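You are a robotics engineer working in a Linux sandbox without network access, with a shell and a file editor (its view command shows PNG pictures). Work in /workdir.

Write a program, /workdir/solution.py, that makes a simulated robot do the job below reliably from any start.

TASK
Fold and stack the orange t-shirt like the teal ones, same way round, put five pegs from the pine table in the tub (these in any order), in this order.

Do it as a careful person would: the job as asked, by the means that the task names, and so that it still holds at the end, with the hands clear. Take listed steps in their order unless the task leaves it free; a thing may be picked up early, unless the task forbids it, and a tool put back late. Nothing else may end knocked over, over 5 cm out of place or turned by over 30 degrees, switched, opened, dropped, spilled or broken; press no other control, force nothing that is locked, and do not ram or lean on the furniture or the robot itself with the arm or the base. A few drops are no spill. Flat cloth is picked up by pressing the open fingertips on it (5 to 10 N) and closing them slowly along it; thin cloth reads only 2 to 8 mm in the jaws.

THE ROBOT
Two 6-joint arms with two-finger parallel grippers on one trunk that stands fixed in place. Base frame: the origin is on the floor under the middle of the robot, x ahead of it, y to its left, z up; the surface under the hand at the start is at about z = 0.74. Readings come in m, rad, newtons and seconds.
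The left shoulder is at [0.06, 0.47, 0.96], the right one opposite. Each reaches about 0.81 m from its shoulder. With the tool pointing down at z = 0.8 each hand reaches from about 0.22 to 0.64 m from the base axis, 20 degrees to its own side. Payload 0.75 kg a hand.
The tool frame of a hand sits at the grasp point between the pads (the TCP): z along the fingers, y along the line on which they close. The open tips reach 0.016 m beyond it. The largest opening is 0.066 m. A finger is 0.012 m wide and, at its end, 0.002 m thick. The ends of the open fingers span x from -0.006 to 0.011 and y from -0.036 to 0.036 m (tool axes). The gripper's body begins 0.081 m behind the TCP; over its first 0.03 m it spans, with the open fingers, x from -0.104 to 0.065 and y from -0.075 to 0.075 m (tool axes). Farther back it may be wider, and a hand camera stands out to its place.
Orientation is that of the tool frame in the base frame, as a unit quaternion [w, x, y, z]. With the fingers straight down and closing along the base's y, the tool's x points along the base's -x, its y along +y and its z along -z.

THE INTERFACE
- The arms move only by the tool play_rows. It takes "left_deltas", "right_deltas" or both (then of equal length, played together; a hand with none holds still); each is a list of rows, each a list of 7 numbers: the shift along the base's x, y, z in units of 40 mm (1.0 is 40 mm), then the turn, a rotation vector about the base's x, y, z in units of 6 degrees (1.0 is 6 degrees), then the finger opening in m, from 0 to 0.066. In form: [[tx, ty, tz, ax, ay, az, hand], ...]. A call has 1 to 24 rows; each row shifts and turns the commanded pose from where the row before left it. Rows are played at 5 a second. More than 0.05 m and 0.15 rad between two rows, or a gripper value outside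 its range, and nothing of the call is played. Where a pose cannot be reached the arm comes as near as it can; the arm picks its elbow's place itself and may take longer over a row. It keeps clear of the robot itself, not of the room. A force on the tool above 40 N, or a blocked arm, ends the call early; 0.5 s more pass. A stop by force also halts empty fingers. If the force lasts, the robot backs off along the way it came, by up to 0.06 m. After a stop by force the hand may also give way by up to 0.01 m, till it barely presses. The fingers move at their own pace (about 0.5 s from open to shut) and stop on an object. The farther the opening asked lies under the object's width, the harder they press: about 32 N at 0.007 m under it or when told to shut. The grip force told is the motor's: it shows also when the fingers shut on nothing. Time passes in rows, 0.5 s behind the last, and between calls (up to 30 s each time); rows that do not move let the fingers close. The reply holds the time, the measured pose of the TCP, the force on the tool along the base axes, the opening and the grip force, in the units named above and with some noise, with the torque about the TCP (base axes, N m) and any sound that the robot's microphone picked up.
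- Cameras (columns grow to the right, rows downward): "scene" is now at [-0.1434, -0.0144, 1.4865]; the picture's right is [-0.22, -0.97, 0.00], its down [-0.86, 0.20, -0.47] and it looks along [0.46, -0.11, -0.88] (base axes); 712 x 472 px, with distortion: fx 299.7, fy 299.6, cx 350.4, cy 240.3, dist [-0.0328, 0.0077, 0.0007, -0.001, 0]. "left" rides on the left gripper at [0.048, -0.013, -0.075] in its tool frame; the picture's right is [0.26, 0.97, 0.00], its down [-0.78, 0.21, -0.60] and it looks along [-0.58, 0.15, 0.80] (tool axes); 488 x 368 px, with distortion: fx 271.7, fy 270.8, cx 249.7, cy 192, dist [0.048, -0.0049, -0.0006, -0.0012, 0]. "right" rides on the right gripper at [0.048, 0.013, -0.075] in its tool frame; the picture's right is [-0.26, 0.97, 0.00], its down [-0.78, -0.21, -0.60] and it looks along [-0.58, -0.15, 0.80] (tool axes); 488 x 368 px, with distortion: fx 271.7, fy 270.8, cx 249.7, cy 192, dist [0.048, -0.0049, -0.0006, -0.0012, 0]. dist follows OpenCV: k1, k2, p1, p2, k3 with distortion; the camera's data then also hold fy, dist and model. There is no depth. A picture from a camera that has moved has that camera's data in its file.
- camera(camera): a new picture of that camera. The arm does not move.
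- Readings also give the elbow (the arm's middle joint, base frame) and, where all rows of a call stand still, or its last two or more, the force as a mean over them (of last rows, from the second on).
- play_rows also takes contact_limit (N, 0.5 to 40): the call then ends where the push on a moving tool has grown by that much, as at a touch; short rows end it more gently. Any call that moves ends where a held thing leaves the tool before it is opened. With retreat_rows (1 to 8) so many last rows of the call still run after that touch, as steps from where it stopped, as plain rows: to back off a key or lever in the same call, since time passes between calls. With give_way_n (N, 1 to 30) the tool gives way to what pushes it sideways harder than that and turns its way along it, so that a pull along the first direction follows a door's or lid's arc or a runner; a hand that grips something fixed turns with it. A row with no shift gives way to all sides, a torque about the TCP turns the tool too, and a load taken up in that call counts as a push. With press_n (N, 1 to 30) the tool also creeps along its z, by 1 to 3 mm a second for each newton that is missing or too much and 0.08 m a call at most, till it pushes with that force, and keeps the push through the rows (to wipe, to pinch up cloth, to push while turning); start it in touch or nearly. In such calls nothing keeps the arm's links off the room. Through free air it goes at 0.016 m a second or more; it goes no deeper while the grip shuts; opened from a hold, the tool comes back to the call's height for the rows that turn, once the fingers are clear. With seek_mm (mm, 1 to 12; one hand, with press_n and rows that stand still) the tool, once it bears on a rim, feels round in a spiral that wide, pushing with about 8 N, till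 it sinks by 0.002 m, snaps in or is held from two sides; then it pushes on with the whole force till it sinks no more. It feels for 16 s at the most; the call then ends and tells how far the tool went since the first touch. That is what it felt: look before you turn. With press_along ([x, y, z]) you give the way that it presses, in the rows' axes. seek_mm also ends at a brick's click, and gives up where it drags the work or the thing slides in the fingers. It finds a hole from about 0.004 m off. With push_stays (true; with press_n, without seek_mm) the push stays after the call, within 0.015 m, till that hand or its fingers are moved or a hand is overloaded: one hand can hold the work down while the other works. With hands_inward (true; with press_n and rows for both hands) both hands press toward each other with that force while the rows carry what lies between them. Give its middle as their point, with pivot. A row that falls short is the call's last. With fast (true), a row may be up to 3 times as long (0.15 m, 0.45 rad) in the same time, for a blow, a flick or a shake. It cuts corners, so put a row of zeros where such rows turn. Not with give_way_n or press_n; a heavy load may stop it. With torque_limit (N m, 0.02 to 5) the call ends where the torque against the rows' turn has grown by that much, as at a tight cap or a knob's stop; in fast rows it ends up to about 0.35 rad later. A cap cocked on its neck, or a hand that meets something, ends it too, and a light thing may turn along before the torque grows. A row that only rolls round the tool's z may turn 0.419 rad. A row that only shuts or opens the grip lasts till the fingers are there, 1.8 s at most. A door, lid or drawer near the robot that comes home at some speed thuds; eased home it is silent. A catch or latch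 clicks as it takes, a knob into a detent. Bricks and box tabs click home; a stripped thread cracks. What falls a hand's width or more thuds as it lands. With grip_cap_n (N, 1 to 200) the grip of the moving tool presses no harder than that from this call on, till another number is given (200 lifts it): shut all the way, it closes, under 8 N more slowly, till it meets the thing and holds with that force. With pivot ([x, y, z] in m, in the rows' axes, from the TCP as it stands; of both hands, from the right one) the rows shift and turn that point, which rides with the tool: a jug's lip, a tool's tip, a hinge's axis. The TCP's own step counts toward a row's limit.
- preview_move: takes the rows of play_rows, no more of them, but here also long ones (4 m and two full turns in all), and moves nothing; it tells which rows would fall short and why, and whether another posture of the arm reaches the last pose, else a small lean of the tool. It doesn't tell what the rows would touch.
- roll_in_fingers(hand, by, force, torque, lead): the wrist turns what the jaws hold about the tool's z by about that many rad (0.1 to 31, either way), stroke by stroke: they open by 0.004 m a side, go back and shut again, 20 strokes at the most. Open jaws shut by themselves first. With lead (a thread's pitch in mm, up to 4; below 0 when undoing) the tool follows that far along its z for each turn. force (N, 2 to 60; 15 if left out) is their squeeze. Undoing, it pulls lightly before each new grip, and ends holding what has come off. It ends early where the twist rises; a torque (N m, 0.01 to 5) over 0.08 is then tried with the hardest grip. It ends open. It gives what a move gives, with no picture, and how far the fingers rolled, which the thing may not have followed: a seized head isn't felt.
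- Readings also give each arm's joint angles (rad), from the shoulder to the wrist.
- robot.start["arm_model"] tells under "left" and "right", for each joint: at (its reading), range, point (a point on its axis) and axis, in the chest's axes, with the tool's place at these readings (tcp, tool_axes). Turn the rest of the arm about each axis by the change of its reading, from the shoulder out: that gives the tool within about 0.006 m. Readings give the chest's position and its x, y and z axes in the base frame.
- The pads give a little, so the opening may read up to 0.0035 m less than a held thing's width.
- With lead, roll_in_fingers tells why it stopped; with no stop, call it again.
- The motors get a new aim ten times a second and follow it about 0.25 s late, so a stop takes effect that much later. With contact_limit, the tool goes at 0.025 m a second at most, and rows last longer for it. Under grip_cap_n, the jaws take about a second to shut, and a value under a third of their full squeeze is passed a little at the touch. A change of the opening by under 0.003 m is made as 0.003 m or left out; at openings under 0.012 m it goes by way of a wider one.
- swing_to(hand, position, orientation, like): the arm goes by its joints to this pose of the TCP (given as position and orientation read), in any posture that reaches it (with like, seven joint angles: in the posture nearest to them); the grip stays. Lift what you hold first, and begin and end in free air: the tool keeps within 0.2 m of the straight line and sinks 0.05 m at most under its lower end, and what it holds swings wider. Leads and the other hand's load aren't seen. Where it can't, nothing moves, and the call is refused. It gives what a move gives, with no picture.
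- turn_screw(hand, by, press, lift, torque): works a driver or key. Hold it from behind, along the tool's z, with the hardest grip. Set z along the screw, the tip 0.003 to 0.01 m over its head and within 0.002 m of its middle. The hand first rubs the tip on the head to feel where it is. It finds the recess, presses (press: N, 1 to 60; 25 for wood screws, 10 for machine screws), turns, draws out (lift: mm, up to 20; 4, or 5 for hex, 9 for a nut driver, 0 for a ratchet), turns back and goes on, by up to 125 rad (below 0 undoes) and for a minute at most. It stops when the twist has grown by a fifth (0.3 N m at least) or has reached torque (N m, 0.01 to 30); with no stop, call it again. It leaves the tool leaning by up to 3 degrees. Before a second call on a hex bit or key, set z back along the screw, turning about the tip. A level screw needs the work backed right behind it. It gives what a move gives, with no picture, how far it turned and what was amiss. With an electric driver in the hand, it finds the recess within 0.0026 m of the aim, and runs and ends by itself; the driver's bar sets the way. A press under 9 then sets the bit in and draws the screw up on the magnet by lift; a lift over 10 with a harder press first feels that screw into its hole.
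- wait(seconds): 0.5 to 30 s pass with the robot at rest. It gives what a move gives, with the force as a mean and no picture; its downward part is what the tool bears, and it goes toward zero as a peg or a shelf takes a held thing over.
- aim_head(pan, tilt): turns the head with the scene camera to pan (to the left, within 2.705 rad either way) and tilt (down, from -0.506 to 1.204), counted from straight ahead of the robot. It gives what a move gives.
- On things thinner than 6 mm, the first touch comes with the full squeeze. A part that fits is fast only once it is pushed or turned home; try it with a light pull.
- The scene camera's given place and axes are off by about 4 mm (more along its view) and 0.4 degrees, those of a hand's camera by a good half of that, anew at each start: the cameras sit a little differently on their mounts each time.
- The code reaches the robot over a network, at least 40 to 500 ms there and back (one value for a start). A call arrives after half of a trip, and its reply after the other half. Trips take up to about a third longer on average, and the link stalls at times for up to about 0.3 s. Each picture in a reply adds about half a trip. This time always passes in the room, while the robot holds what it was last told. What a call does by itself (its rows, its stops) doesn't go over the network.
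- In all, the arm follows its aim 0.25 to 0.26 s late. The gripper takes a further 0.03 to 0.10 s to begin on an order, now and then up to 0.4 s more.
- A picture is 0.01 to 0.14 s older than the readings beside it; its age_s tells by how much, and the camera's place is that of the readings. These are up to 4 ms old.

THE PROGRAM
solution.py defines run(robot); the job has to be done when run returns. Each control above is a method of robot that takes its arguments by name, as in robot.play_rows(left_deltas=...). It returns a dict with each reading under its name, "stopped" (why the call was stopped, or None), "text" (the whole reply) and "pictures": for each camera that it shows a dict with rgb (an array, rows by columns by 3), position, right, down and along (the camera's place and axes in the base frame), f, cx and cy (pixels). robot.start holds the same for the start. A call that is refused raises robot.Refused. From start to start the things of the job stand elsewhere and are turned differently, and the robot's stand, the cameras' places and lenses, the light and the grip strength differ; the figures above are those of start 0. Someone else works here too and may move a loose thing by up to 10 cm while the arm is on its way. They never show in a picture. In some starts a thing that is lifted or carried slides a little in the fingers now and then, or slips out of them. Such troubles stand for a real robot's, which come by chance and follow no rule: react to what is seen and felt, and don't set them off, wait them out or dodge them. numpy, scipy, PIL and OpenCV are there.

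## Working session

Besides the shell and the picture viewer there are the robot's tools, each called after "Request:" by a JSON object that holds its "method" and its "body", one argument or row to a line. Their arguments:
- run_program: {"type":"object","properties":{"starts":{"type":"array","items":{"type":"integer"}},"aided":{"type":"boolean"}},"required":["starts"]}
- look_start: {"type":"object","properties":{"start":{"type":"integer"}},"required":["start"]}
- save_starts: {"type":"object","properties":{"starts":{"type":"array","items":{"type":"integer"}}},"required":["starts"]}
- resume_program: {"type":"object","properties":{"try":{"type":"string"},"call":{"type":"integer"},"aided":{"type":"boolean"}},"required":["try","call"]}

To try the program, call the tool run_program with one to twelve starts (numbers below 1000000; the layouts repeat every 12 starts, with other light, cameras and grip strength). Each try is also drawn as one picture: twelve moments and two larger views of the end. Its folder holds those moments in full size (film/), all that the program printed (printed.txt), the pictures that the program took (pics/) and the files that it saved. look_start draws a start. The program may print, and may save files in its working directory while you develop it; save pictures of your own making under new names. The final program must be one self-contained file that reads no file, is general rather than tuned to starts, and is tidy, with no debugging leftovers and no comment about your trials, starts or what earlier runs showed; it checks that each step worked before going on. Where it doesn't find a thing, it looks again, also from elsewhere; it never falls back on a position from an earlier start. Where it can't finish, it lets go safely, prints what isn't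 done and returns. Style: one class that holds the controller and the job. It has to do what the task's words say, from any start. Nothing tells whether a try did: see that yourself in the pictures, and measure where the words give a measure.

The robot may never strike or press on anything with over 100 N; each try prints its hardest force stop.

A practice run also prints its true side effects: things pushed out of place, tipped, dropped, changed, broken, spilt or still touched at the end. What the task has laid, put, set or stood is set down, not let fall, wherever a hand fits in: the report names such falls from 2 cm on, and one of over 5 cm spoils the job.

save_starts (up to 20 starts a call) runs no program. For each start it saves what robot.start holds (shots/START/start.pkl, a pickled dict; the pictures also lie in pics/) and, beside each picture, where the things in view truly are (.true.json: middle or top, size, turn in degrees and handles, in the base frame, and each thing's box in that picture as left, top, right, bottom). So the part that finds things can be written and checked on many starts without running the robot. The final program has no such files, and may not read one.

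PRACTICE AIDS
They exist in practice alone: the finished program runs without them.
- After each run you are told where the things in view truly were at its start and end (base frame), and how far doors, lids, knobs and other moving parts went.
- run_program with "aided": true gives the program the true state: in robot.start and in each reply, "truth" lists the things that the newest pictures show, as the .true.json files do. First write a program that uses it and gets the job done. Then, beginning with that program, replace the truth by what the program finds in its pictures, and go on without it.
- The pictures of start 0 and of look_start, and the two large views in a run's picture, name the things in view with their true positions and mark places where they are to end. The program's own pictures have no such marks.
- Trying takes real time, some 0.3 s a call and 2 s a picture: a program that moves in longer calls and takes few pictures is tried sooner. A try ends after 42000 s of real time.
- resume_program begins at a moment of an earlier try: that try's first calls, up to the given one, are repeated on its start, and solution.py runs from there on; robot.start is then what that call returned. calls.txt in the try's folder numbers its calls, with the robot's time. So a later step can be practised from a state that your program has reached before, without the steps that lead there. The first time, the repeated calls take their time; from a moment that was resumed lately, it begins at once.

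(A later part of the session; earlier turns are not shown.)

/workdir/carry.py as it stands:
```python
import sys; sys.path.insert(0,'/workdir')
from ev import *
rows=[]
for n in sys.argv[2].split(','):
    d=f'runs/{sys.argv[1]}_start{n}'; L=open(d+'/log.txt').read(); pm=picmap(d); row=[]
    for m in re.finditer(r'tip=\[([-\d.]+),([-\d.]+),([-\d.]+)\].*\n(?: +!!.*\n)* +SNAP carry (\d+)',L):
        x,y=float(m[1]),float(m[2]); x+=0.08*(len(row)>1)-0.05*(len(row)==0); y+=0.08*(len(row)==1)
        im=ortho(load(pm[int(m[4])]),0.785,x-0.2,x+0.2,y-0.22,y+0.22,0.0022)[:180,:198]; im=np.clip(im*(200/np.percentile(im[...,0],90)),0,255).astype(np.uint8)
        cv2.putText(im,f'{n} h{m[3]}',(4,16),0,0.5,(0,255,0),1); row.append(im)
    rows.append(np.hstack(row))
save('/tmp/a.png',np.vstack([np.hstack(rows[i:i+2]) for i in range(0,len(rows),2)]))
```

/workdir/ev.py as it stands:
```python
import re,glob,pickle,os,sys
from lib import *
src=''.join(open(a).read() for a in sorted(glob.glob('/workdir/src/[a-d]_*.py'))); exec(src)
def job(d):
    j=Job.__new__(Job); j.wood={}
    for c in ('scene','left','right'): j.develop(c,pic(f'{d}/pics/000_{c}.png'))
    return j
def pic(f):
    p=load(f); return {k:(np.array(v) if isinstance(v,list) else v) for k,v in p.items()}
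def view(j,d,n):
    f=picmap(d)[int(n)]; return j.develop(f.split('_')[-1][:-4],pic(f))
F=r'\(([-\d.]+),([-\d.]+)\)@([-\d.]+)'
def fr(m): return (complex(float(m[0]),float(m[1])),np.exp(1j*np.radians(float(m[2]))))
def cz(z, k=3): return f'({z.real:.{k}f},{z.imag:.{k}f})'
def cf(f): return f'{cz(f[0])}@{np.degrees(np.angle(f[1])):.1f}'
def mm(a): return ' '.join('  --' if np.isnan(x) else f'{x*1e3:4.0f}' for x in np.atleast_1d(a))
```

Request:
{"method": "run_program", "body": {
  "starts": [12,13,14,15,16,17,18,19,20,21,22,23],
  "aided": true
}}

```text
start 12: the program ran to its end; ended at 349 s after 196 calls; force stops 0; side effects: none; picture: runs/017_start12/film.png
truly, at the start (base frame, m): orange t-shirt middle [0.441, -0.265, 0.742], its own corners (two of the hem, then the upper outer ends) [[0.228, -0.454, 0.742], [0.193, -0.123, 0.742], [0.529, -0.001, 0.743], [0.582, -0.504, 0.743]], the middle of its top edge [0.643, -0.243, 0.742], 100% lying open; peg middle [0.304, 0.161, 0.748], turned 112.0 degrees; peg tub top [0.739, 0.26, 0.744], turned 75.0 degrees; peg middle [0.327, -0.06, 0.748], turned -169.0 degrees; peg middle [0.59, 0.117, 0.748], turned -60.0 degrees; peg middle [0.236, 0.002, 0.748], turned 89.0 degrees; peg middle [0.469, 0.12, 0.748], turned -23.0 degrees; tub middle [0.739, 0.26, 0.762], turned 75.0 degrees
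truly, at the end (base frame, m): orange t-shirt middle [0.348, -0.606, 0.796], its own corners (two of the hem, then the upper outer ends) [[0.443, -0.533, 0.786], [0.446, -0.661, 0.788], [0.393, -0.593, 0.786], [0.392, -0.653, 0.804]], the middle of its top edge [0.457, -0.606, 0.784], 27% lying open; peg tub top [0.733, 0.261, 0.744], turned 75.0 degrees; peg middle [0.742, 0.263, 0.752], turned 76.0 degrees; peg middle [0.724, 0.271, 0.752], turned -105.0 degrees; peg middle [0.756, 0.261, 0.768], turned 82.0 degrees; peg middle [0.737, 0.265, 0.771], turned -96.0 degrees; folded teal t-shirt middle [0.356, -0.616, 0.771], turned -90.0 degrees; folded teal t-shirt middle [0.355, -0.613, 0.75], turned -93.0 degrees

start 13: the program ran to its end; ended at 318 s after 207 calls; force stops 0; side effects: none; picture: runs/017_start13/film.png
truly, at the start (base frame, m): orange t-shirt middle [0.441, -0.264, 0.742], its own corners (two of the hem, then the upper outer ends) [[0.228, -0.454, 0.742], [0.193, -0.123, 0.742], [0.529, -0.001, 0.743], [0.582, -0.503, 0.743]], the middle of its top edge [0.643, -0.243, 0.742], 100% lying open; peg middle [0.417, 0.182, 0.748], turned -141.0 degrees; peg tub top [0.699, 0.211, 0.744], turned -175.0 degrees; peg middle [0.51, 0.152, 0.748], turned 153.0 degrees; peg middle [0.346, -0.03, 0.748], turned -105.0 degrees; peg middle [0.472, 0.042, 0.748], turned -131.0 degrees; peg middle [0.368, 0.058, 0.748], turned -47.0 degrees; tub middle [0.699, 0.211, 0.762], turned -175.0 degrees
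truly, at the end (base frame, m): orange t-shirt middle [0.356, -0.644, 0.797], its own corners (two of the hem, then the upper outer ends) [[0.439, -0.586, 0.788], [0.43, -0.695, 0.776], [0.358, -0.646, 0.786], [0.403, -0.653, 0.802]], the middle of its top edge [0.452, -0.599, 0.781], 25% lying open; peg middle [0.728, 0.234, 0.752], turned 93.0 degrees; peg tub top [0.684, 0.228, 0.744], turned -172.0 degrees; peg middle [0.7, 0.236, 0.752], turned -75.0 degrees; peg middle [0.683, 0.233, 0.752], turned 97.0 degrees; peg middle [0.722, 0.23, 0.768], turned -75.0 degrees; peg middle [0.706, 0.216, 0.764], turned -70.0 degrees; folded teal t-shirt middle [0.302, -0.66, 0.771], turned -78.0 degrees; folded teal t-shirt middle [0.36, -0.642, 0.75], turned -83.0 degrees

start 14: the program ran to its end; ended at 289 s after 213 calls; force stops 0; side effects: none; picture: runs/017_start14/film.png
truly, at the start (base frame, m): orange t-shirt middle [0.473, -0.121, 0.742], its own corners (two of the hem, then the upper outer ends) [[0.259, -0.31, 0.742], [0.226, 0.021, 0.742], [0.562, 0.141, 0.743], [0.612, -0.361, 0.743]], the middle of its top edge [0.675, -0.101, 0.742], 100% lying open; peg middle [0.371, 0.347, 0.748], turned 4.0 degrees; peg tub top [0.597, 0.313, 0.744], turned -99.0 degrees; peg middle [0.732, 0.305, 0.748], turned -12.0 degrees; peg middle [0.358, 0.184, 0.748], turned -87.0 degrees; peg middle [0.265, 0.138, 0.748], turned -62.0 degrees; peg middle [0.496, 0.165, 0.748], turned -126.0 degrees; tub middle [0.597, 0.313, 0.762], turned -99.0 degrees
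truly, at the end (base frame, m): orange t-shirt middle [0.368, -0.507, 0.797], its own corners (two of the hem, then the upper outer ends) [[0.46, -0.431, 0.796], [0.461, -0.581, 0.801], [0.421, -0.467, 0.791], [0.401, -0.518, 0.799]], the middle of its top edge [0.466, -0.456, 0.783], 27% lying open; peg middle [0.618, 0.313, 0.752], turned -99.0 degrees; peg tub top [0.597, 0.313, 0.744], turned -99.0 degrees; peg middle [0.586, 0.313, 0.752], turned -97.0 degrees; peg middle [0.568, 0.323, 0.752], turned -96.0 degrees; peg middle [0.618, 0.315, 0.768], turned -103.0 degrees; peg middle [0.591, 0.326, 0.768], turned -101.0 degrees; folded teal t-shirt middle [0.374, -0.501, 0.771], turned -86.0 degrees; folded teal t-shirt middle [0.374, -0.496, 0.75], turned -89.0 degrees

start 15: the program ran to its end; ended at 346 s after 221 calls; force stops 0; side effects: none; picture: runs/017_start15/film.png
truly, at the start (base frame, m): orange t-shirt middle [0.506, -0.167, 0.742], its own corners (two of the hem, then the upper outer ends) [[0.296, -0.361, 0.742], [0.256, -0.03, 0.742], [0.59, 0.097, 0.743], [0.65, -0.404, 0.743]], the middle of its top edge [0.707, -0.143, 0.742], 100% lying open; peg middle [0.361, 0.118, 0.748], turned 0.0 degrees; peg tub top [0.693, 0.413, 0.744], turned 105.0 degrees; peg middle [0.285, 0.066, 0.748], turned -93.0 degrees; peg middle [0.308, 0.221, 0.748], turned 75.0 degrees; peg middle [0.645, 0.145, 0.748], turned -155.0 degrees; peg middle [0.531, 0.215, 0.748], turned -158.0 degrees; tub middle [0.693, 0.413, 0.762], turned 105.0 degrees
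truly, at the end (base frame, m): orange t-shirt middle [0.482, -0.528, 0.796], its own corners (two of the hem, then the upper outer ends) [[0.599, -0.464, 0.782], [0.538, -0.613, 0.787], [0.545, -0.502, 0.792], [0.506, -0.572, 0.801]], the middle of its top edge [0.588, -0.538, 0.776], 28% lying open; peg middle [0.723, 0.428, 0.752], turned 107.0 degrees; peg tub top [0.685, 0.413, 0.744], turned 107.0 degrees; peg middle [0.685, 0.423, 0.752], turned -74.0 degrees; peg middle [0.668, 0.413, 0.752], turned -74.0 degrees; peg middle [0.705, 0.427, 0.752], turned 105.0 degrees; peg middle [0.688, 0.417, 0.767], turned 105.0 degrees; folded teal t-shirt middle [0.467, -0.531, 0.771], turned -103.0 degrees; folded teal t-shirt middle [0.487, -0.536, 0.75], turned -102.0 degrees

start 16: the program ran to its end; ended at 317 s after 218 calls; force stops 0; side effects: none; picture: runs/017_start16/film.png
truly, at the start (base frame, m): orange t-shirt middle [0.441, -0.065, 0.742], its own corners (two of the hem, then the upper outer ends) [[0.228, -0.254, 0.742], [0.193, 0.077, 0.742], [0.529, 0.199, 0.743], [0.582, -0.304, 0.743]], the middle of its top edge [0.643, -0.043, 0.742], 100% lying open; peg middle [0.445, 0.352, 0.748], turned -130.0 degrees; peg tub top [0.696, 0.247, 0.744], turned -69.0 degrees; peg middle [0.225, 0.296, 0.748], turned -3.0 degrees; peg middle [0.305, 0.368, 0.748], turned 87.0 degrees; peg middle [0.444, 0.209, 0.748], turned 23.0 degrees; peg middle [0.63, 0.395, 0.748], turned 106.0 degrees
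truly, at the end (base frame, m): orange t-shirt middle [0.328, -0.384, 0.791], its own corners (two of the hem, then the upper outer ends) [[0.426, -0.288, 0.761], [0.42, -0.452, 0.789], [0.367, -0.346, 0.787], [0.37, -0.419, 0.792]], the middle of its top edge [0.436, -0.381, 0.784], 29% lying open; peg middle [0.712, 0.269, 0.752], turned -60.0 degrees; peg tub top [0.668, 0.259, 0.744], turned -64.0 degrees; peg middle [0.687, 0.26, 0.752], turned 111.0 degrees; peg middle [0.68, 0.22, 0.768], turned 28.0 degrees; peg middle [0.669, 0.258, 0.768], turned -156.0 degrees; folded teal t-shirt middle [0.338, -0.396, 0.771], turned -92.0 degrees; folded teal t-shirt middle [0.336, -0.395, 0.75], turned -95.0 degrees

start 17: the program ran to its end; ended at 356 s after 216 calls; force stops 2, the hardest at 43 N; side effects: none; picture: runs/017_start17/film.png
truly, at the start (base frame, m): orange t-shirt middle [0.43, -0.168, 0.742], its own corners (two of the hem, then the upper outer ends) [[0.209, -0.348, 0.742], [0.189, -0.016, 0.742], [0.529, 0.091, 0.743], [0.56, -0.412, 0.743]], the middle of its top edge [0.632, -0.155, 0.742], 100% lying open; peg middle [0.568, 0.142, 0.748], turned 24.0 degrees; peg tub top [0.572, 0.384, 0.744], turned 38.0 degrees; peg middle [0.341, 0.242, 0.748], turned -97.0 degrees; peg middle [0.289, 0.104, 0.748], turned -61.0 degrees; peg middle [0.696, 0.165, 0.748], turned 57.0 degrees; peg middle [0.255, 0.244, 0.748], turned 159.0 degrees; tub middle [0.572, 0.384, 0.762], turned 38.0 degrees
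truly, at the end (base frame, m): orange t-shirt middle [0.364, -0.517, 0.797], its own corners (two of the hem, then the upper outer ends) [[0.458, -0.465, 0.796], [0.464, -0.562, 0.784], [0.36, -0.574, 0.792], [0.415, -0.52, 0.801]], the middle of its top edge [0.462, -0.499, 0.781], 26% lying open; peg middle [0.594, 0.348, 0.752], turned -136.0 degrees; peg tub top [0.572, 0.383, 0.744], turned 38.0 degrees; peg middle [0.57, 0.38, 0.752], turned 34.0 degrees; peg middle [0.553, 0.397, 0.752], turned 34.0 degrees; peg middle [0.581, 0.363, 0.752], turned 45.0 degrees; peg middle [0.567, 0.386, 0.768], turned 42.0 degrees; folded teal t-shirt middle [0.347, -0.52, 0.771], turned -92.0 degrees; folded teal t-shirt middle [0.364, -0.523, 0.75], turned -96.0 degrees; tub middle [0.572, 0.383, 0.762], turned 38.0 degrees

start 18: the program ran to its end; ended at 284 s after 190 calls; force stops 0; side effects: none; picture: runs/017_start18/film.png
truly, at the start (base frame, m): orange t-shirt middle [0.47, -0.166, 0.742], its own corners (two of the hem, then the upper outer ends) [[0.266, -0.365, 0.742], [0.216, -0.036, 0.742], [0.545, 0.1, 0.742], [0.621, -0.399, 0.743]], the middle of its top edge [0.67, -0.136, 0.742], 100% lying open; peg middle [0.349, 0.16, 0.748], turned 10.0 degrees; peg tub top [0.754, 0.379, 0.744], turned -99.0 degrees; peg middle [0.421, 0.223, 0.748], turned 171.0 degrees; peg middle [0.351, 0.246, 0.748], turned -96.0 degrees; peg middle [0.622, 0.283, 0.748], turned 161.0 degrees; peg middle [0.461, 0.147, 0.748], turned -156.0 degrees; tub middle [0.754, 0.379, 0.762], turned -99.0 degrees
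truly, at the end (base frame, m): orange t-shirt middle [0.32, -0.482, 0.796], its own corners (two of the hem, then the upper outer ends) [[0.399, -0.41, 0.785], [0.41, -0.537, 0.788], [0.369, -0.452, 0.789], [0.38, -0.519, 0.804]], the middle of its top edge [0.432, -0.468, 0.783], 27% lying open; peg middle [0.784, 0.362, 0.752], turned 75.0 degrees; peg tub top [0.744, 0.38, 0.744], turned -99.0 degrees; peg middle [0.747, 0.37, 0.752], turned 77.0 degrees; peg middle [0.73, 0.375, 0.752], turned -104.0 degrees; peg middle [0.767, 0.364, 0.752], turned -106.0 degrees; peg middle [0.751, 0.375, 0.768], turned -100.0 degrees; folded teal t-shirt middle [0.333, -0.502, 0.771], turned -89.0 degrees; folded teal t-shirt middle [0.331, -0.499, 0.75], turned -91.0 degrees

start 19: the program ran to its end; ended at 309 s after 201 calls; force stops 0; side effects: none; picture: runs/017_start19/film.png
truly, at the start (base frame, m): orange t-shirt middle [0.456, -0.265, 0.742], its own corners (two of the hem, then the upper outer ends) [[0.253, -0.466, 0.742], [0.201, -0.137, 0.742], [0.53, 0.002, 0.743], [0.609, -0.497, 0.743]], the middle of its top edge [0.656, -0.234, 0.742], 100% lying open; peg middle [0.279, -0.047, 0.748], turned 59.0 degrees; peg tub top [0.727, 0.302, 0.744], turned -100.0 degrees; peg middle [0.403, 0.048, 0.748], turned -93.0 degrees; peg middle [0.268, 0.188, 0.748], turned -10.0 degrees; peg middle [0.536, 0.031, 0.748], turned -4.0 degrees; peg middle [0.574, 0.121, 0.748], turned 94.0 degrees; tub middle [0.727, 0.302, 0.762], turned -100.0 degrees
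truly, at the end (base frame, m): orange t-shirt middle [0.362, -0.635, 0.794], its own corners (two of the hem, then the upper outer ends) [[0.463, -0.569, 0.775], [0.448, -0.692, 0.793], [0.403, -0.602, 0.796], [0.401, -0.659, 0.79]], the middle of its top edge [0.463, -0.644, 0.77], 28% lying open; peg middle [0.721, 0.299, 0.752], turned -116.0 degrees; peg tub top [0.684, 0.305, 0.744], turned -109.0 degrees; peg middle [0.698, 0.306, 0.752], turned -109.0 degrees; peg middle [0.677, 0.304, 0.752], turned -99.0 degrees; peg middle [0.702, 0.293, 0.768], turned -115.0 degrees; peg middle [0.679, 0.301, 0.768], turned 64.0 degrees; folded teal t-shirt middle [0.328, -0.648, 0.771], turned -91.0 degrees; folded teal t-shirt middle [0.364, -0.651, 0.75], turned -99.0 degrees

start 20: the program ran to its end; ended at 354 s after 216 calls; force stops 1, the hardest at 52 N; side effects: none; picture: runs/017_start20/film.png
truly, at the start (base frame, m): orange t-shirt middle [0.441, -0.265, 0.742], its own corners (two of the hem, then the upper outer ends) [[0.228, -0.454, 0.742], [0.193, -0.123, 0.742], [0.529, -0.001, 0.743], [0.582, -0.504, 0.743]], the middle of its top edge [0.643, -0.243, 0.742], 100% lying open; peg middle [0.479, 0.058, 0.748], turned 35.0 degrees; peg tub top [0.687, 0.298, 0.744], turned 105.0 degrees; peg middle [0.379, 0.184, 0.748], turned -112.0 degrees; peg middle [0.361, 0.087, 0.748], turned -169.0 degrees; peg middle [0.577, 0.062, 0.748], turned 154.0 degrees; peg middle [0.347, 0.01, 0.748], turned 170.0 degrees
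truly, at the end (base frame, m): orange t-shirt middle [0.349, -0.62, 0.795], its own corners (two of the hem, then the upper outer ends) [[0.406, -0.525, 0.794], [0.461, -0.624, 0.79], [0.387, -0.577, 0.789], [0.401, -0.62, 0.799]], the middle of its top edge [0.449, -0.576, 0.783], 29% lying open; peg middle [0.717, 0.316, 0.752], turned -75.0 degrees; peg tub top [0.679, 0.302, 0.744], turned 106.0 degrees; peg middle [0.661, 0.299, 0.752], turned 102.0 degrees; peg middle [0.698, 0.316, 0.761], turned -71.0 degrees; peg middle [0.677, 0.3, 0.768], turned 104.0 degrees; folded teal t-shirt middle [0.36, -0.629, 0.771], turned -72.0 degrees; folded teal t-shirt middle [0.358, -0.623, 0.75], turned -74.0 degrees

start 21: the program ran to its end; ended at 332 s after 216 calls; force stops 0; side effects: none; picture: runs/017_start21/film.png
truly, at the start (base frame, m): orange t-shirt middle [0.441, -0.064, 0.742], its own corners (two of the hem, then the upper outer ends) [[0.228, -0.254, 0.742], [0.193, 0.077, 0.742], [0.529, 0.199, 0.743], [0.582, -0.303, 0.743]], the middle of its top edge [0.643, -0.043, 0.742], 100% lying open; peg middle [0.477, 0.252, 0.748], turned -14.0 degrees; peg tub top [0.485, 0.381, 0.744], turned 180.0 degrees; peg middle [0.682, 0.378, 0.748], turned 17.0 degrees; peg middle [0.317, 0.33, 0.748], turned 176.0 degrees; peg middle [0.281, 0.264, 0.748], turned -143.0 degrees; peg middle [0.63, 0.251, 0.748], turned 26.0 degrees; tub middle [0.485, 0.381, 0.762], turned 180.0 degrees
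truly, at the end (base frame, m): orange t-shirt middle [0.402, -0.438, 0.796], its own corners (two of the hem, then the upper outer ends) [[0.462, -0.34, 0.779], [0.5, -0.473, 0.782], [0.444, -0.394, 0.791], [0.457, -0.446, 0.805]], the middle of its top edge [0.5, -0.408, 0.763], 28% lying open; peg middle [0.525, 0.39, 0.752], turned 92.0 degrees; peg tub top [0.485, 0.382, 0.744], turned 180.0 degrees; peg middle [0.484, 0.395, 0.752], turned 89.0 degrees; peg middle [0.462, 0.388, 0.752], turned -87.0 degrees; peg middle [0.506, 0.391, 0.752], turned -89.0 degrees; peg middle [0.482, 0.387, 0.768], turned -85.0 degrees; folded teal t-shirt middle [0.374, -0.451, 0.771], turned -77.0 degrees; folded teal t-shirt middle [0.407, -0.434, 0.75], turned -81.0 degrees; tub middle [0.485, 0.382, 0.762], turned 180.0 degrees

start 22: the program ran to its end; ended at 314 s after 212 calls; force stops 0; side effects: none; picture: runs/017_start22/film.png
truly, at the start (base frame, m): orange t-shirt middle [0.488, -0.174, 0.742], its own corners (two of the hem, then the upper outer ends) [[0.275, -0.364, 0.742], [0.24, -0.033, 0.742], [0.576, 0.089, 0.743], [0.629, -0.413, 0.743]], the middle of its top edge [0.69, -0.153, 0.742], 100% lying open; peg middle [0.233, 0.299, 0.748], turned -171.0 degrees; peg tub top [0.745, 0.326, 0.744], turned 103.0 degrees; peg middle [0.57, 0.427, 0.748], turned 174.0 degrees; peg middle [0.42, 0.202, 0.748], turned -153.0 degrees; peg middle [0.536, 0.247, 0.748], turned -16.0 degrees; peg middle [0.606, 0.146, 0.748], turned -41.0 degrees
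truly, at the end (base frame, m): orange t-shirt middle [0.363, -0.553, 0.794], its own corners (two of the hem, then the upper outer ends) [[0.448, -0.473, 0.788], [0.463, -0.583, 0.788], [0.407, -0.537, 0.786], [0.408, -0.596, 0.801]], the middle of its top edge [0.474, -0.537, 0.783], 28% lying open; peg middle [0.769, 0.338, 0.752], turned 99.0 degrees; peg tub top [0.724, 0.335, 0.744], turned 108.0 degrees; peg middle [0.751, 0.33, 0.752], turned 97.0 degrees; peg middle [0.71, 0.338, 0.752], turned 105.0 degrees; peg middle [0.754, 0.36, 0.765], turned -77.0 degrees; peg middle [0.732, 0.345, 0.752], turned -77.0 degrees; folded teal t-shirt middle [0.375, -0.563, 0.771], turned -87.0 degrees; folded teal t-shirt middle [0.375, -0.559, 0.75], turned -89.0 degrees

start 23: the program ran to its end; ended at 299 s after 212 calls; force stops 0; side effects: none; picture: runs/017_start23/film.png
truly, at the start (base frame, m): orange t-shirt middle [0.491, -0.215, 0.742], its own corners (two of the hem, then the upper outer ends) [[0.278, -0.404, 0.742], [0.243, -0.073, 0.742], [0.579, 0.048, 0.743], [0.632, -0.454, 0.743]], the middle of its top edge [0.693, -0.193, 0.742], 100% lying open; peg middle [0.353, 0.138, 0.748], turned 177.0 degrees; peg tub top [0.721, 0.288, 0.744], turned -30.0 degrees; peg middle [0.286, 0.235, 0.748], turned -139.0 degrees; peg middle [0.578, 0.211, 0.748], turned -39.0 degrees; peg middle [0.542, 0.136, 0.748], turned 166.0 degrees; peg middle [0.299, 0.037, 0.748], turned 115.0 degrees; tub middle [0.721, 0.288, 0.762], turned -30.0 degrees
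truly, at the end (base frame, m): orange t-shirt middle [0.403, -0.577, 0.793], its own corners (two of the hem, then the upper outer ends) [[0.465, -0.451, 0.753], [0.484, -0.624, 0.788], [0.45, -0.525, 0.787], [0.453, -0.609, 0.796]], the middle of its top edge [0.51, -0.55, 0.783], 29% lying open; peg middle [0.714, 0.281, 0.752], turned -133.0 degrees; peg tub top [0.695, 0.298, 0.744], turned -30.0 degrees; peg middle [0.689, 0.291, 0.752], turned -115.0 degrees; peg middle [0.672, 0.303, 0.752], turned -115.0 degrees; peg middle [0.712, 0.302, 0.765], turned 62.0 degrees; peg middle [0.674, 0.3, 0.768], turned -123.0 degrees; folded teal t-shirt middle [0.41, -0.588, 0.771], turned -76.0 degrees; folded teal t-shirt middle [0.408, -0.579, 0.75], turned -78.0 degrees
```

```bash
cd /workdir; python3 rep.py 017 end; for n in $(seq 12 23); do echo -n "$n "; grep -E "PEEK.*teal|aside|stacked" runs/017_start$n/log.txt | sed -E 's/ +(PEEK|NOTE) #[0-9]+ //; s/right teal [0-9]+ //' | tr '\n' ' '; cat runs/017_start$n/printed.txt | tr '\n' ' '; echo; done; python3 sn.py /tmp/a.png 017 all strip 6; python3 sn.py /tmp/b.png 017 all packet,end 6
```

```text
12 pile 10,-11 1.5 edges near/far/r/l 14,-8,18,1 rot 4 size 193,172 top 40 hem-neck -16,-10 neck v 12 |  [-7.0, -10.0] 0.67 0.79
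13 pile -53,-2 4.4 edges near/far/r/l 76,54,18,-26 rot 15 size 192,144 top 40 hem-neck -11,-34 neck v 40 |  [5.0, -9.0] 0.86 0.85
14 pile 6,3 2.0 edges near/far/r/l 11,-3,9,-29 rot 16 size 200,151 top 42 hem-neck -5,-10 neck v 42 |  [9.0, -7.0] 0.89 0.89
15 pile -21,3 -2.6 edges near/far/r/l 45,13,9,2 rot 8 size 183,182 top 38 hem-neck -3,-36 neck v 15 |  [4.0, -9.0] 0.86 0.85
16 pile -6,5 1.1 edges near/far/r/l 9,-10,8,8 rot 6 size 195,188 top 36 hem-neck -15,-12 neck v 20 |  [7.0, -11.0] 0.80 0.85
17 pile -21,7 2.6 edges near/far/r/l 44,14,16,1 rot 5 size 184,174 top 42 hem-neck -7,7 neck v 30 |  [3.0, -9.0] 0.85 0.92
18 pile 6,-2 1.0 edges near/far/r/l 9,-24,26,8 rot 7 size 181,171 top 48 hem-neck -33,-22 neck v 34 |  [-5.0, -9.0] 0.75 0.79
19 pile -42,-14 6.3 edges near/far/r/l 55,33,16,12 rot -3 size 192,186 top 35 hem-neck -9,-9 neck v 21 |  [4.0, -8.0] 0.86 0.94
20 pile 1,9 2.1 edges near/far/r/l 18,-12,15,5 rot 11 size 184,179 top 44 hem-neck -28,-2 neck v 27 |  [9.0, -9.0] 0.84 0.82
21 pile -26,3 3.2 edges near/far/r/l 56,36,11,4 rot 8 size 194,182 top 38 hem-neck -25,-11 neck v 20 |  [6.0, -5.0] 0.92 0.90
22 pile 8,-3 0.9 edges near/far/r/l 5,-10,19,8 rot 5 size 200,178 top 37 hem-neck -24,-13 neck v 22 |  [-2.0, -9.0] 0.80 0.92
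23 pile 4,-5 0.8 edges near/far/r/l 17,-6,8,10 rot -1 size 191,191 top 36 hem-neck -21,-42 neck v 14 |  [7.0, -9.0] 0.87 0.89
12 [6, 9] (5.9,-10.2) [9, 12] (5.8,-5.4) aside -0.006 end 0.250-0.001j stacked 0.003+0.014j [ 0.006 -0.01 ] 2.8 0.60 
13 [8, 9] (-5.7,-11.4) [10, 10] (0.2,-12.2) aside -0.004 end 0.239-0.007j stacked 0.003+0.003j [-0.004 -0.012] 14.6 0.53 
14 [7, 10] (-3.3,4.0) [9, 12] (-1.4,-4.3) aside -0.002 end 0.239+0.002j stacked 0.012-0.001j [ 0.012 -0.007] 3.7 0.47 
15 [8, 10] (-1.2,4.4) [10, 12] (-0.0,-0.3) aside -0.003 end 0.241+0.005j stacked -0.003+0.008j [ 0.004 -0.021] 0.2 0.45 
16 [7, 11] (-5.4,10.7) [10, 11] (-13.7,14.2) aside -0.002 end 0.238+0.014j stacked -0.001+0.012j [ 0.011 -0.011] 6.1 0.76 
17 [7, 7] (3.0,3.9) [9, 11] (-3.0,9.9) aside -0.000 end 0.242+0.007j stacked 0.008+0.003j [-0.004 -0.007] 10.4 0.65 
18 [8, 9] (-3.7,-4.5) [9, 11] (-8.4,3.5) aside -0.009 end 0.247+0.008j stacked -0.011+0.019j [-0.002 -0.007] 9.0 0.79 
19 [8, 9] (-7.5,-5.6) [10, 11] (-7.6,-0.5) aside -0.004 end 0.237+0.000j stacked -0.004+0.011j [-0.001 -0.013] 12.3 0.44 
20 [9, 9] (-4.3,4.6) [10, 12] (-7.1,3.5) aside -0.001 end 0.238+0.006j stacked 0.007+0.011j [ 0.009 -0.005] 11.9 0.60 
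21 [9, 10] (4.8,-0.3) [10, 12] (6.5,6.4) aside -0.006 end 0.245+0.008j stacked -0.004-0.000j [ 0.003 -0.014] 13.5 0.60 
22 [8, 9] (-1.0,-1.3) [9, 11] (4.0,-3.2) aside -0.004 end 0.246+0.001j stacked 0.001+0.008j [ 0.004 -0.004] 8.2 0.63 
23 [8, 9] (-1.9,-0.0) [10, 11] (0.8,-0.2) aside -0.005 end 0.243+0.005j stacked 0.008+0.013j [ 0.011 -0.007] 4.1 0.53 
```

View /tmp/b.png

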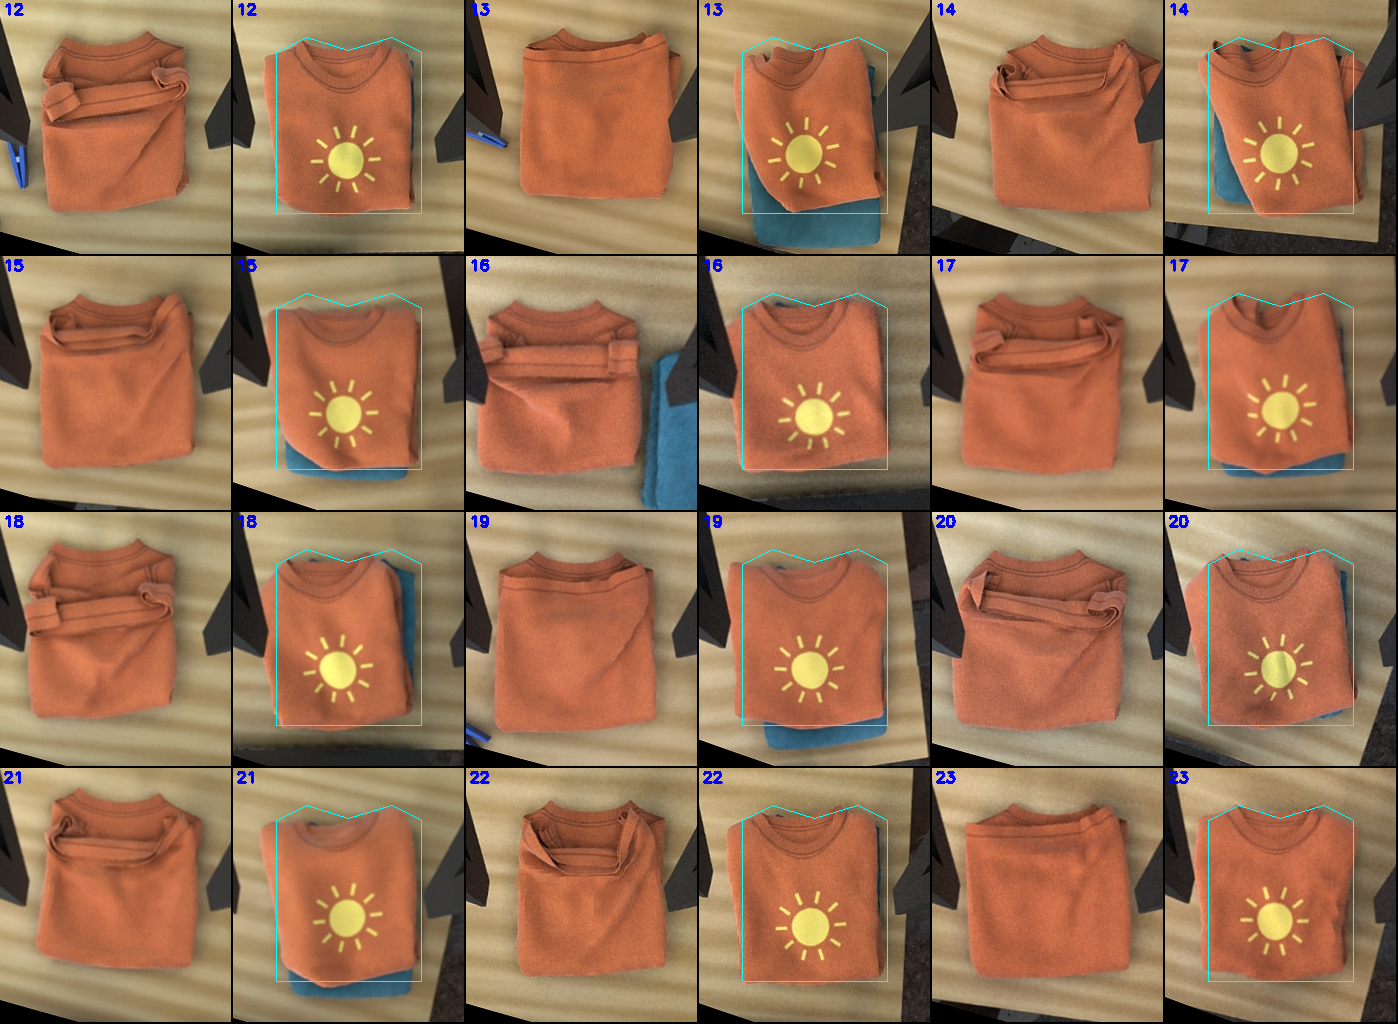

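```bash
cd /workdir; python3 carry.py 017 12,13,14,15,19,21,22,23; for n in 13 19 22; do grep -E "^tow|^let_go|SHIRT carry|scene teal" runs/017_start$n/log.txt | tail -12 | cut -c1-175 | sed 's/SHIRT carry own//'; done
```

```text
   FIND #81 scene teal (0.020,-0.696)@7.6 mid (0.354,-0.651) [-7.0, -7.0] 0.92 0.87
tow       #104 t=168/1267 r tip=[0.643,-0.135,0.096] lag=[4,6,14] L=28 F=[6,4,4] o=3.5 g=26 
    (0.615,0.418,0.008) (0.602,0.548,0.007) (0.653,0.472,0.009) (0.602,0.493,0.025) neck (0.565,0.465,0.002) top 0.111 mid (0.640,0.466,0.037)
tow       #107 t=176/1428 r tip=[0.584,-0.644,0.1] lag=[5,-1,10] L=2 F=[-11,3,-5] o=3.5 g=26 
    (0.549,0.088,0.008) (0.665,0.066,0.006) (0.582,0.027,0.012) (0.609,0.073,0.020) neck (0.584,0.148,0.002) top 0.115 mid (0.578,0.037,0.036)
   FIND #109 scene teal (0.021,-0.698)@8.1 mid (0.355,-0.650) [-7.0, -7.0] 0.89 0.71
tow       #110 t=180/1506 r tip=[0.388,-0.654,0.107] lag=[3,-1,3] L=1 F=[15,-7,-3] o=3.1 g=26 
    (0.510,0.056,0.013) (0.508,-0.058,0.009) (0.455,0.004,0.046) (0.496,-0.008,0.033) neck (0.546,0.048,0.002) top 0.121 mid (0.452,0.005,0.052)
tow       #112 t=182/1553 r tip=[0.259,-0.669,0.068] lag=[1,-4,-6] L=0 F=[10,-9,-5] o=3.1 g=26 
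    (0.429,0.054,0.054) (0.408,-0.054,0.037) (0.341,0.004,0.046) (0.385,-0.009,0.062) neck (0.440,0.037,0.045) top 0.089 mid (0.339,0.006,0.057)
let_go    #114 t=184/1579 r tip=[0.258,-0.668,0.067] lag=[3,-4,-5] L=0 F=[11,-9,-5] o=35.5 g=0 
let_go    #115 t=185/1591 r tip=[0.261,-0.671,0.129] lag=[-1,-1,-7] L=0 F=[0,1,-10] o=35.5 g=0 
   FIND #73 scene teal (0.037,-0.597)@-7.3 mid (0.371,-0.639) [-8.0, -8.0] 0.90 0.85
tow       #98 t=162/1523 r tip=[0.654,-0.139,0.103] lag=[0,4,7] L=29 F=[-25,-13,1] o=3.1 g=31 
    (0.469,0.419,0.004) (0.483,0.544,0.012) (0.487,0.483,0.005) (0.459,0.531,0.027) neck (0.458,0.483,0.002) top 0.115 mid (0.499,0.521,0.040)
tow       #101 t=169/1624 r tip=[0.642,-0.653,0.09] lag=[4,0,15] L=11 F=[-6,2,-6] o=3.1 g=31 
    (0.512,0.150,0.003) (0.641,0.142,0.009) (0.574,0.114,0.005) (0.630,0.122,0.017) neck (0.607,0.203,0.002) top 0.105 mid (0.607,0.089,0.032)
   FIND #103 scene teal (0.037,-0.595)@-7.4 mid (0.372,-0.639) [-8.0, -8.0] 0.88 0.74
tow       #104 t=174/1704 r tip=[0.401,-0.641,0.108] lag=[3,-2,2] L=1 F=[15,-6,-4] o=3.1 g=31 
    (0.500,0.100,0.002) (0.501,-0.037,0.010) (0.477,0.036,0.029) (0.476,-0.021,0.024) neck (0.542,-0.002,0.002) top 0.122 mid (0.445,0.001,0.051)
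tow       #106 t=176/1735 r tip=[0.271,-0.626,0.067] lag=[3,-3,-5] L=0 F=[10,-8,-6] o=3.1 g=31 
    (0.420,0.081,0.038) (0.420,-0.043,0.053) (0.364,0.040,0.056) (0.369,-0.016,0.050) neck (0.429,0.007,0.031) top 0.097 mid (0.329,0.003,0.056)
let_go    #108 t=178/1760 r tip=[0.27,-0.625,0.067] lag=[4,-3,-5] L=0 F=[-5,4,-1] o=35.0 g=0 
let_go    #109 t=179/1765 r tip=[0.274,-0.629,0.131] lag=[0,1,-9] L=1 F=[0,1,-10] o=35.0 g=0 
   FIND #84 scene teal (0.029,-0.573)@2.1 mid (0.367,-0.560) [-8.0, -7.0] 0.90 0.87
tow       #107 t=173/1354 r tip=[0.635,-0.148,0.099] lag=[5,6,11] L=24 F=[3,2,5] o=3.6 g=18 
    (0.561,0.335,0.018) (0.567,0.429,0.013) (0.534,0.389,0.011) (0.520,0.450,0.034) neck (0.561,0.387,0.002) top 0.129 mid (0.561,0.402,0.048)
tow       #109 t=179/1465 r tip=[0.634,-0.547,0.105] lag=[4,1,3] L=3 F=[10,0,-5] o=3.5 g=17 
    (0.548,0.071,0.010) (0.662,0.137,0.001) (0.597,0.088,0.007) (0.659,0.088,0.027) neck (0.625,0.169,0.002) top 0.124 mid (0.609,0.062,0.041)
   FIND #111 scene teal (0.030,-0.574)@2.2 mid (0.367,-0.560) [-8.0, -7.0] 0.92 0.85
tow       #112 t=184/1549 r tip=[0.404,-0.556,0.114] lag=[4,0,-4] L=1 F=[15,-3,-4] o=3.5 g=17 
    (0.461,0.059,0.011) (0.533,-0.034,0.002) (0.476,0.020,0.020) (0.489,-0.039,0.037) neck (0.549,0.015,0.002) top 0.132 mid (0.450,0.006,0.056)
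tow       #114 t=186/1581 r tip=[0.275,-0.561,0.071] lag=[4,-2,-9] L=1 F=[12,-3,-5] o=3.5 g=17 
    (0.423,0.084,0.047) (0.433,-0.026,0.048) (0.379,0.022,0.046) (0.377,-0.037,0.062) neck (0.447,0.018,0.043) top 0.102 mid (0.336,0.007,0.057)
let_go    #116 t=187/1599 r tip=[0.274,-0.561,0.07] lag=[6,-2,-8] L=1 F=[10,-5,-4] o=34.5 g=0 
let_go    #117 t=188/1603 r tip=[0.279,-0.564,0.133] lag=[0,2,-11] L=1 F=[1,2,-10] o=34.5 g=0 
```

View /tmp/a.png

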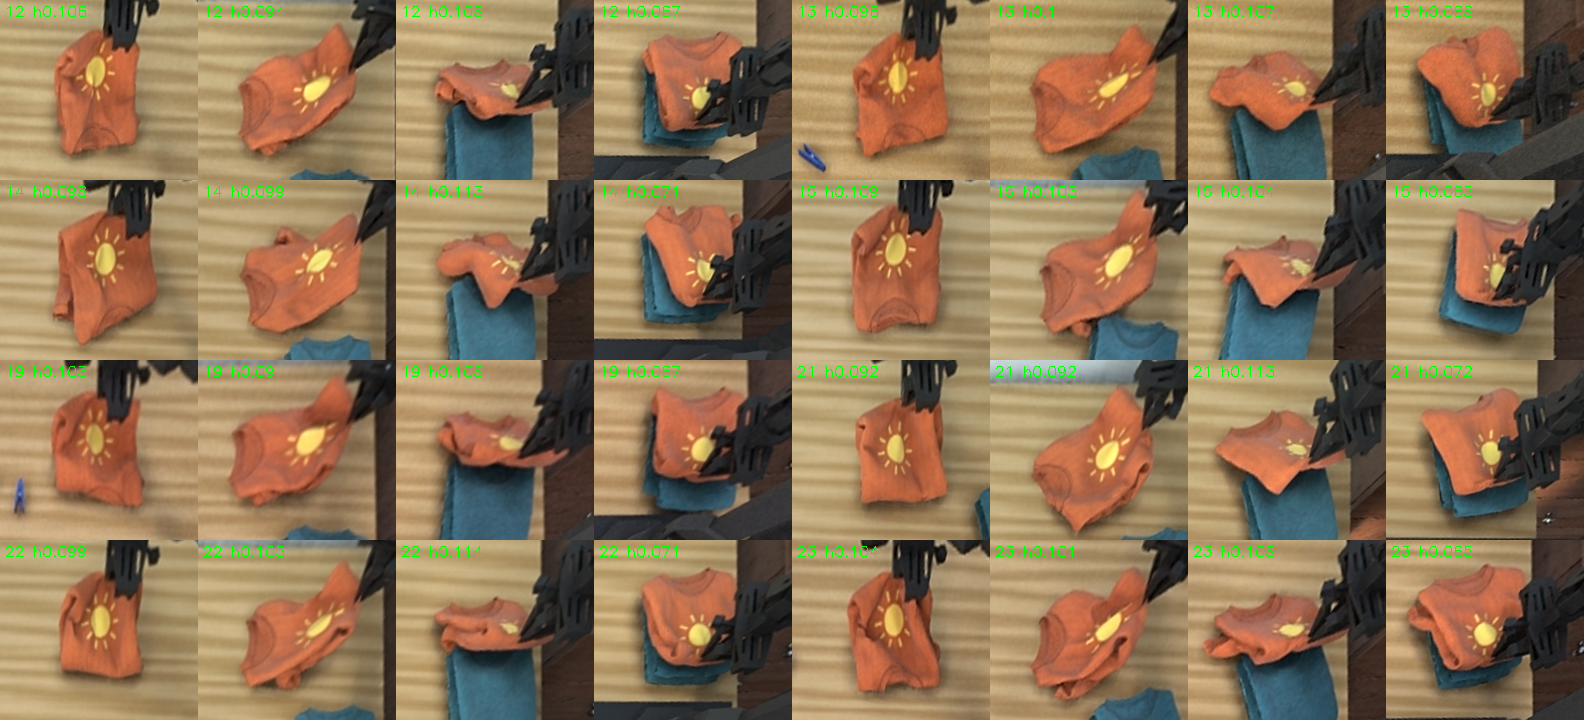

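```bash
cd /workdir; RES=0.0016 python3 sn.py /tmp/a.png 017 all strip 6; python3 rep.py 017 side | sed 's/ neck [-0-9,]*//g'; python3 rep.py 017 top | cut -d'|' -f2; for r in 016 017; do for d in $(ls -d runs/${r}_* | sort -V); do grep PILE $d/log.txt | tr -d '()' | tr ',' ' ' | sort -k4 | awk '{u[NR]=$2;v[NR]=$3} END {printf "%d,%d  ", (u[2]-u[1])*1000,(v[2]-v[1])*1000}'; done; echo; done; grep -c "^slide" runs/017*/log.txt | cut -d: -f2 | tr '\n' ' '; grep -h -m1 SWING runs/017_start1[23]/log.txt; grep -hE "stopped|!!" runs/017*/log.txt | cut -c1-190
```

```text
12 | z25/14 o12.4 si [-1,-13,0] hem -70,157 cuff 44,246 | z28/29 o11.8 si [-6,-6,-26] hem -69,62 cuff 47,-11
13 | z27/16 o12.5 si [0,10,0] hem -90,163 cuff 42,251 | z27/3 o12.1 si [6,-17,0] hem -71,74 cuff 35,16
14 | z18/21 o12.0 si [5,11,0] hem -94,169 cuff 39,256 | z28/31 o12.0 si [6,-16,-16] hem -69,80 cuff 43,-5
15 | z19/26 o12.2 si [4,4,0] hem -91,167 cuff 45,252 | z27/29 o11.9 si [0,-4,-14] hem -70,70 cuff 51,-27
16 | z16/31 o12.5 si [1,0,0] hem -65,170 cuff 47,258 | z29/3 o12.1 si [1,-2,-19] hem -60,82 cuff 51,-13
17 | z26/16 o11.8 si [14,-10,0] hem -61,167 cuff 24,253 | z29/31 o12.3 si [1,-4,0] hem -51,76 cuff 12,70
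18 | z25/27 o12.4 si [-1,-18,0] hem -68,165 cuff 57,255 | z29/29 o12.7 si [-4,-10,-23] hem -71,66 cuff 57,-11
19 | z29/25 o12.2 si [2,-1,0] hem -87,160 cuff 38,243 | z27/29 o12.2 si [2,-3,-17] hem -84,68 cuff 10,-27
20 | z24/24 o12.1 si [21,-23,0] hem -63,170 cuff 24,259 | z25/3 o11.6 si [8,-12,-22] hem -60,80 cuff 36,-5
21 | z18/3 o12.2 si [12,-5,0] hem -68,169 cuff 31,258 | z29/31 o10.8 si [5,-7,-17] hem -55,77 cuff 37,-6
22 | z26/29 o12.1 si [-3,1,0] hem -82,163 cuff 51,251 | z28/3 o12.0 si [-4,-5,-21] hem -74,46 cuff 53,-2
23 | z24/13 o12.0 si [-7,10,0] hem -89,162 cuff 51,244 | z27/29 o11.8 si [-0,-9,-20] hem -79,72 cuff 37,-32
 hem-neck -66,-62 -85,46 neck 448,-0 corners 264,-101 441,-100 456,56 231,73
 hem-neck 5,-62 -39,85 neck 441,-4 corners 239,-88 425,-105 436,97 232,91
 hem-neck 2,-42 -48,91 neck 442,-4 corners 238,-98 425,-105 434,95 227,92
 hem-neck 5,-63 -34,78 neck 440,-3 corners 241,-89 449,-79 436,88 238,100
 hem-neck -84,-65 -66,72 neck 433,11 corners 234,-84 422,-91 429,92 234,103
 hem-neck -15,-49 -66,53 neck 440,13 corners 429,-97 434,94 230,90 238,-88
 hem-neck -77,-69 -100,56 neck 454,8 corners 257,-84 448,-92 462,65 239,82
 hem-neck -16,-61 -29,61 neck 439,-15 corners 232,-103 426,-114 431,87 229,88
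 hem-neck -72,-65 -20,53 neck 435,14 corners 238,-87 422,-98 446,70 226,100
 hem-neck -22,-61 -48,64 neck 449,11 corners 237,-90 429,-99 448,93 238,101
 hem-neck -22,-35 -27,54 neck 444,-4 corners 241,-91 429,-101 439,85 232,87
 hem-neck -1,-55 -29,94 neck 442,-15 corners 234,-99 431,-107 432,92 239,91
1,-3  -1,-9  0,-5  2,1  -14,5  -9,3  2,-3  2,2  0,-5  -2,-8  -10,-5  0,-10  
1,-2  -59,-10  0,-5  -20,1  2,-1  -17,2  2,-3  -36,-1  1,-7  -34,-11  0,-4  0,-9  
6 9 12 12 12 9 3 6 12 12 12 6    SWING left [ 1. -0. -2.] [-0.051, -0.531, 0.0, 2.14, -0.002, 1.532, -0.054] None
   SWING left [3. 0. 1.] [-0.054, -0.532, 0.0, 2.15, 0.003, 1.531, -0.052] None
   !! left hand out of reach, approached as far as the arm can: row 2 (row 2: the arm would meet the robot's body; short by 0.003 m and 0.0 rad)
   !! left hand out of reach, approached as far as the arm can: row 1 (row 1: the arm can't take that pose from this posture; short by 0.0 m and 0.07 rad)
press     #60 t=100/756 r tip=[0.279,-0.255,0.012] lag=[0,0,8] L=27 F=[0,-1,4] o=49.3 g=0 stopped in row 1 (right hand): the force on the tool passed its limit at 43 N (the readings are from
press     #190 t=318/1922 l tip=[0.73,0.148,0.022] lag=[0,0,8] L=49 F=[12,-5,0] o=29.5 g=0 stopped in row 4 (left hand): the force on the tool passed its limit at 40 N (the readings are from
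   !! left hand out of reach, approached as far as the arm can: row 1 (row 1: the arm can't take that pose from this posture; short by 0.005 m and 0.017 rad)
pinch     #74 t=121/909 l tip=[0.254,-0.128,0.002] lag=[0,0,8] L=26 F=[0,1,2] o=3.6 g=26 stopped in row 8 (right hand): the force on the tool passed its limit at 52 N (the readings are from 
pinch     #74 t=121/909 r tip=[0.294,-0.263,0.004] lag=[0,0,8] L=26 F=[0,3,0] o=5.2 g=15 stopped in row 8 (right hand): the force on the tool passed its limit at 52 N (the readings are from 
```

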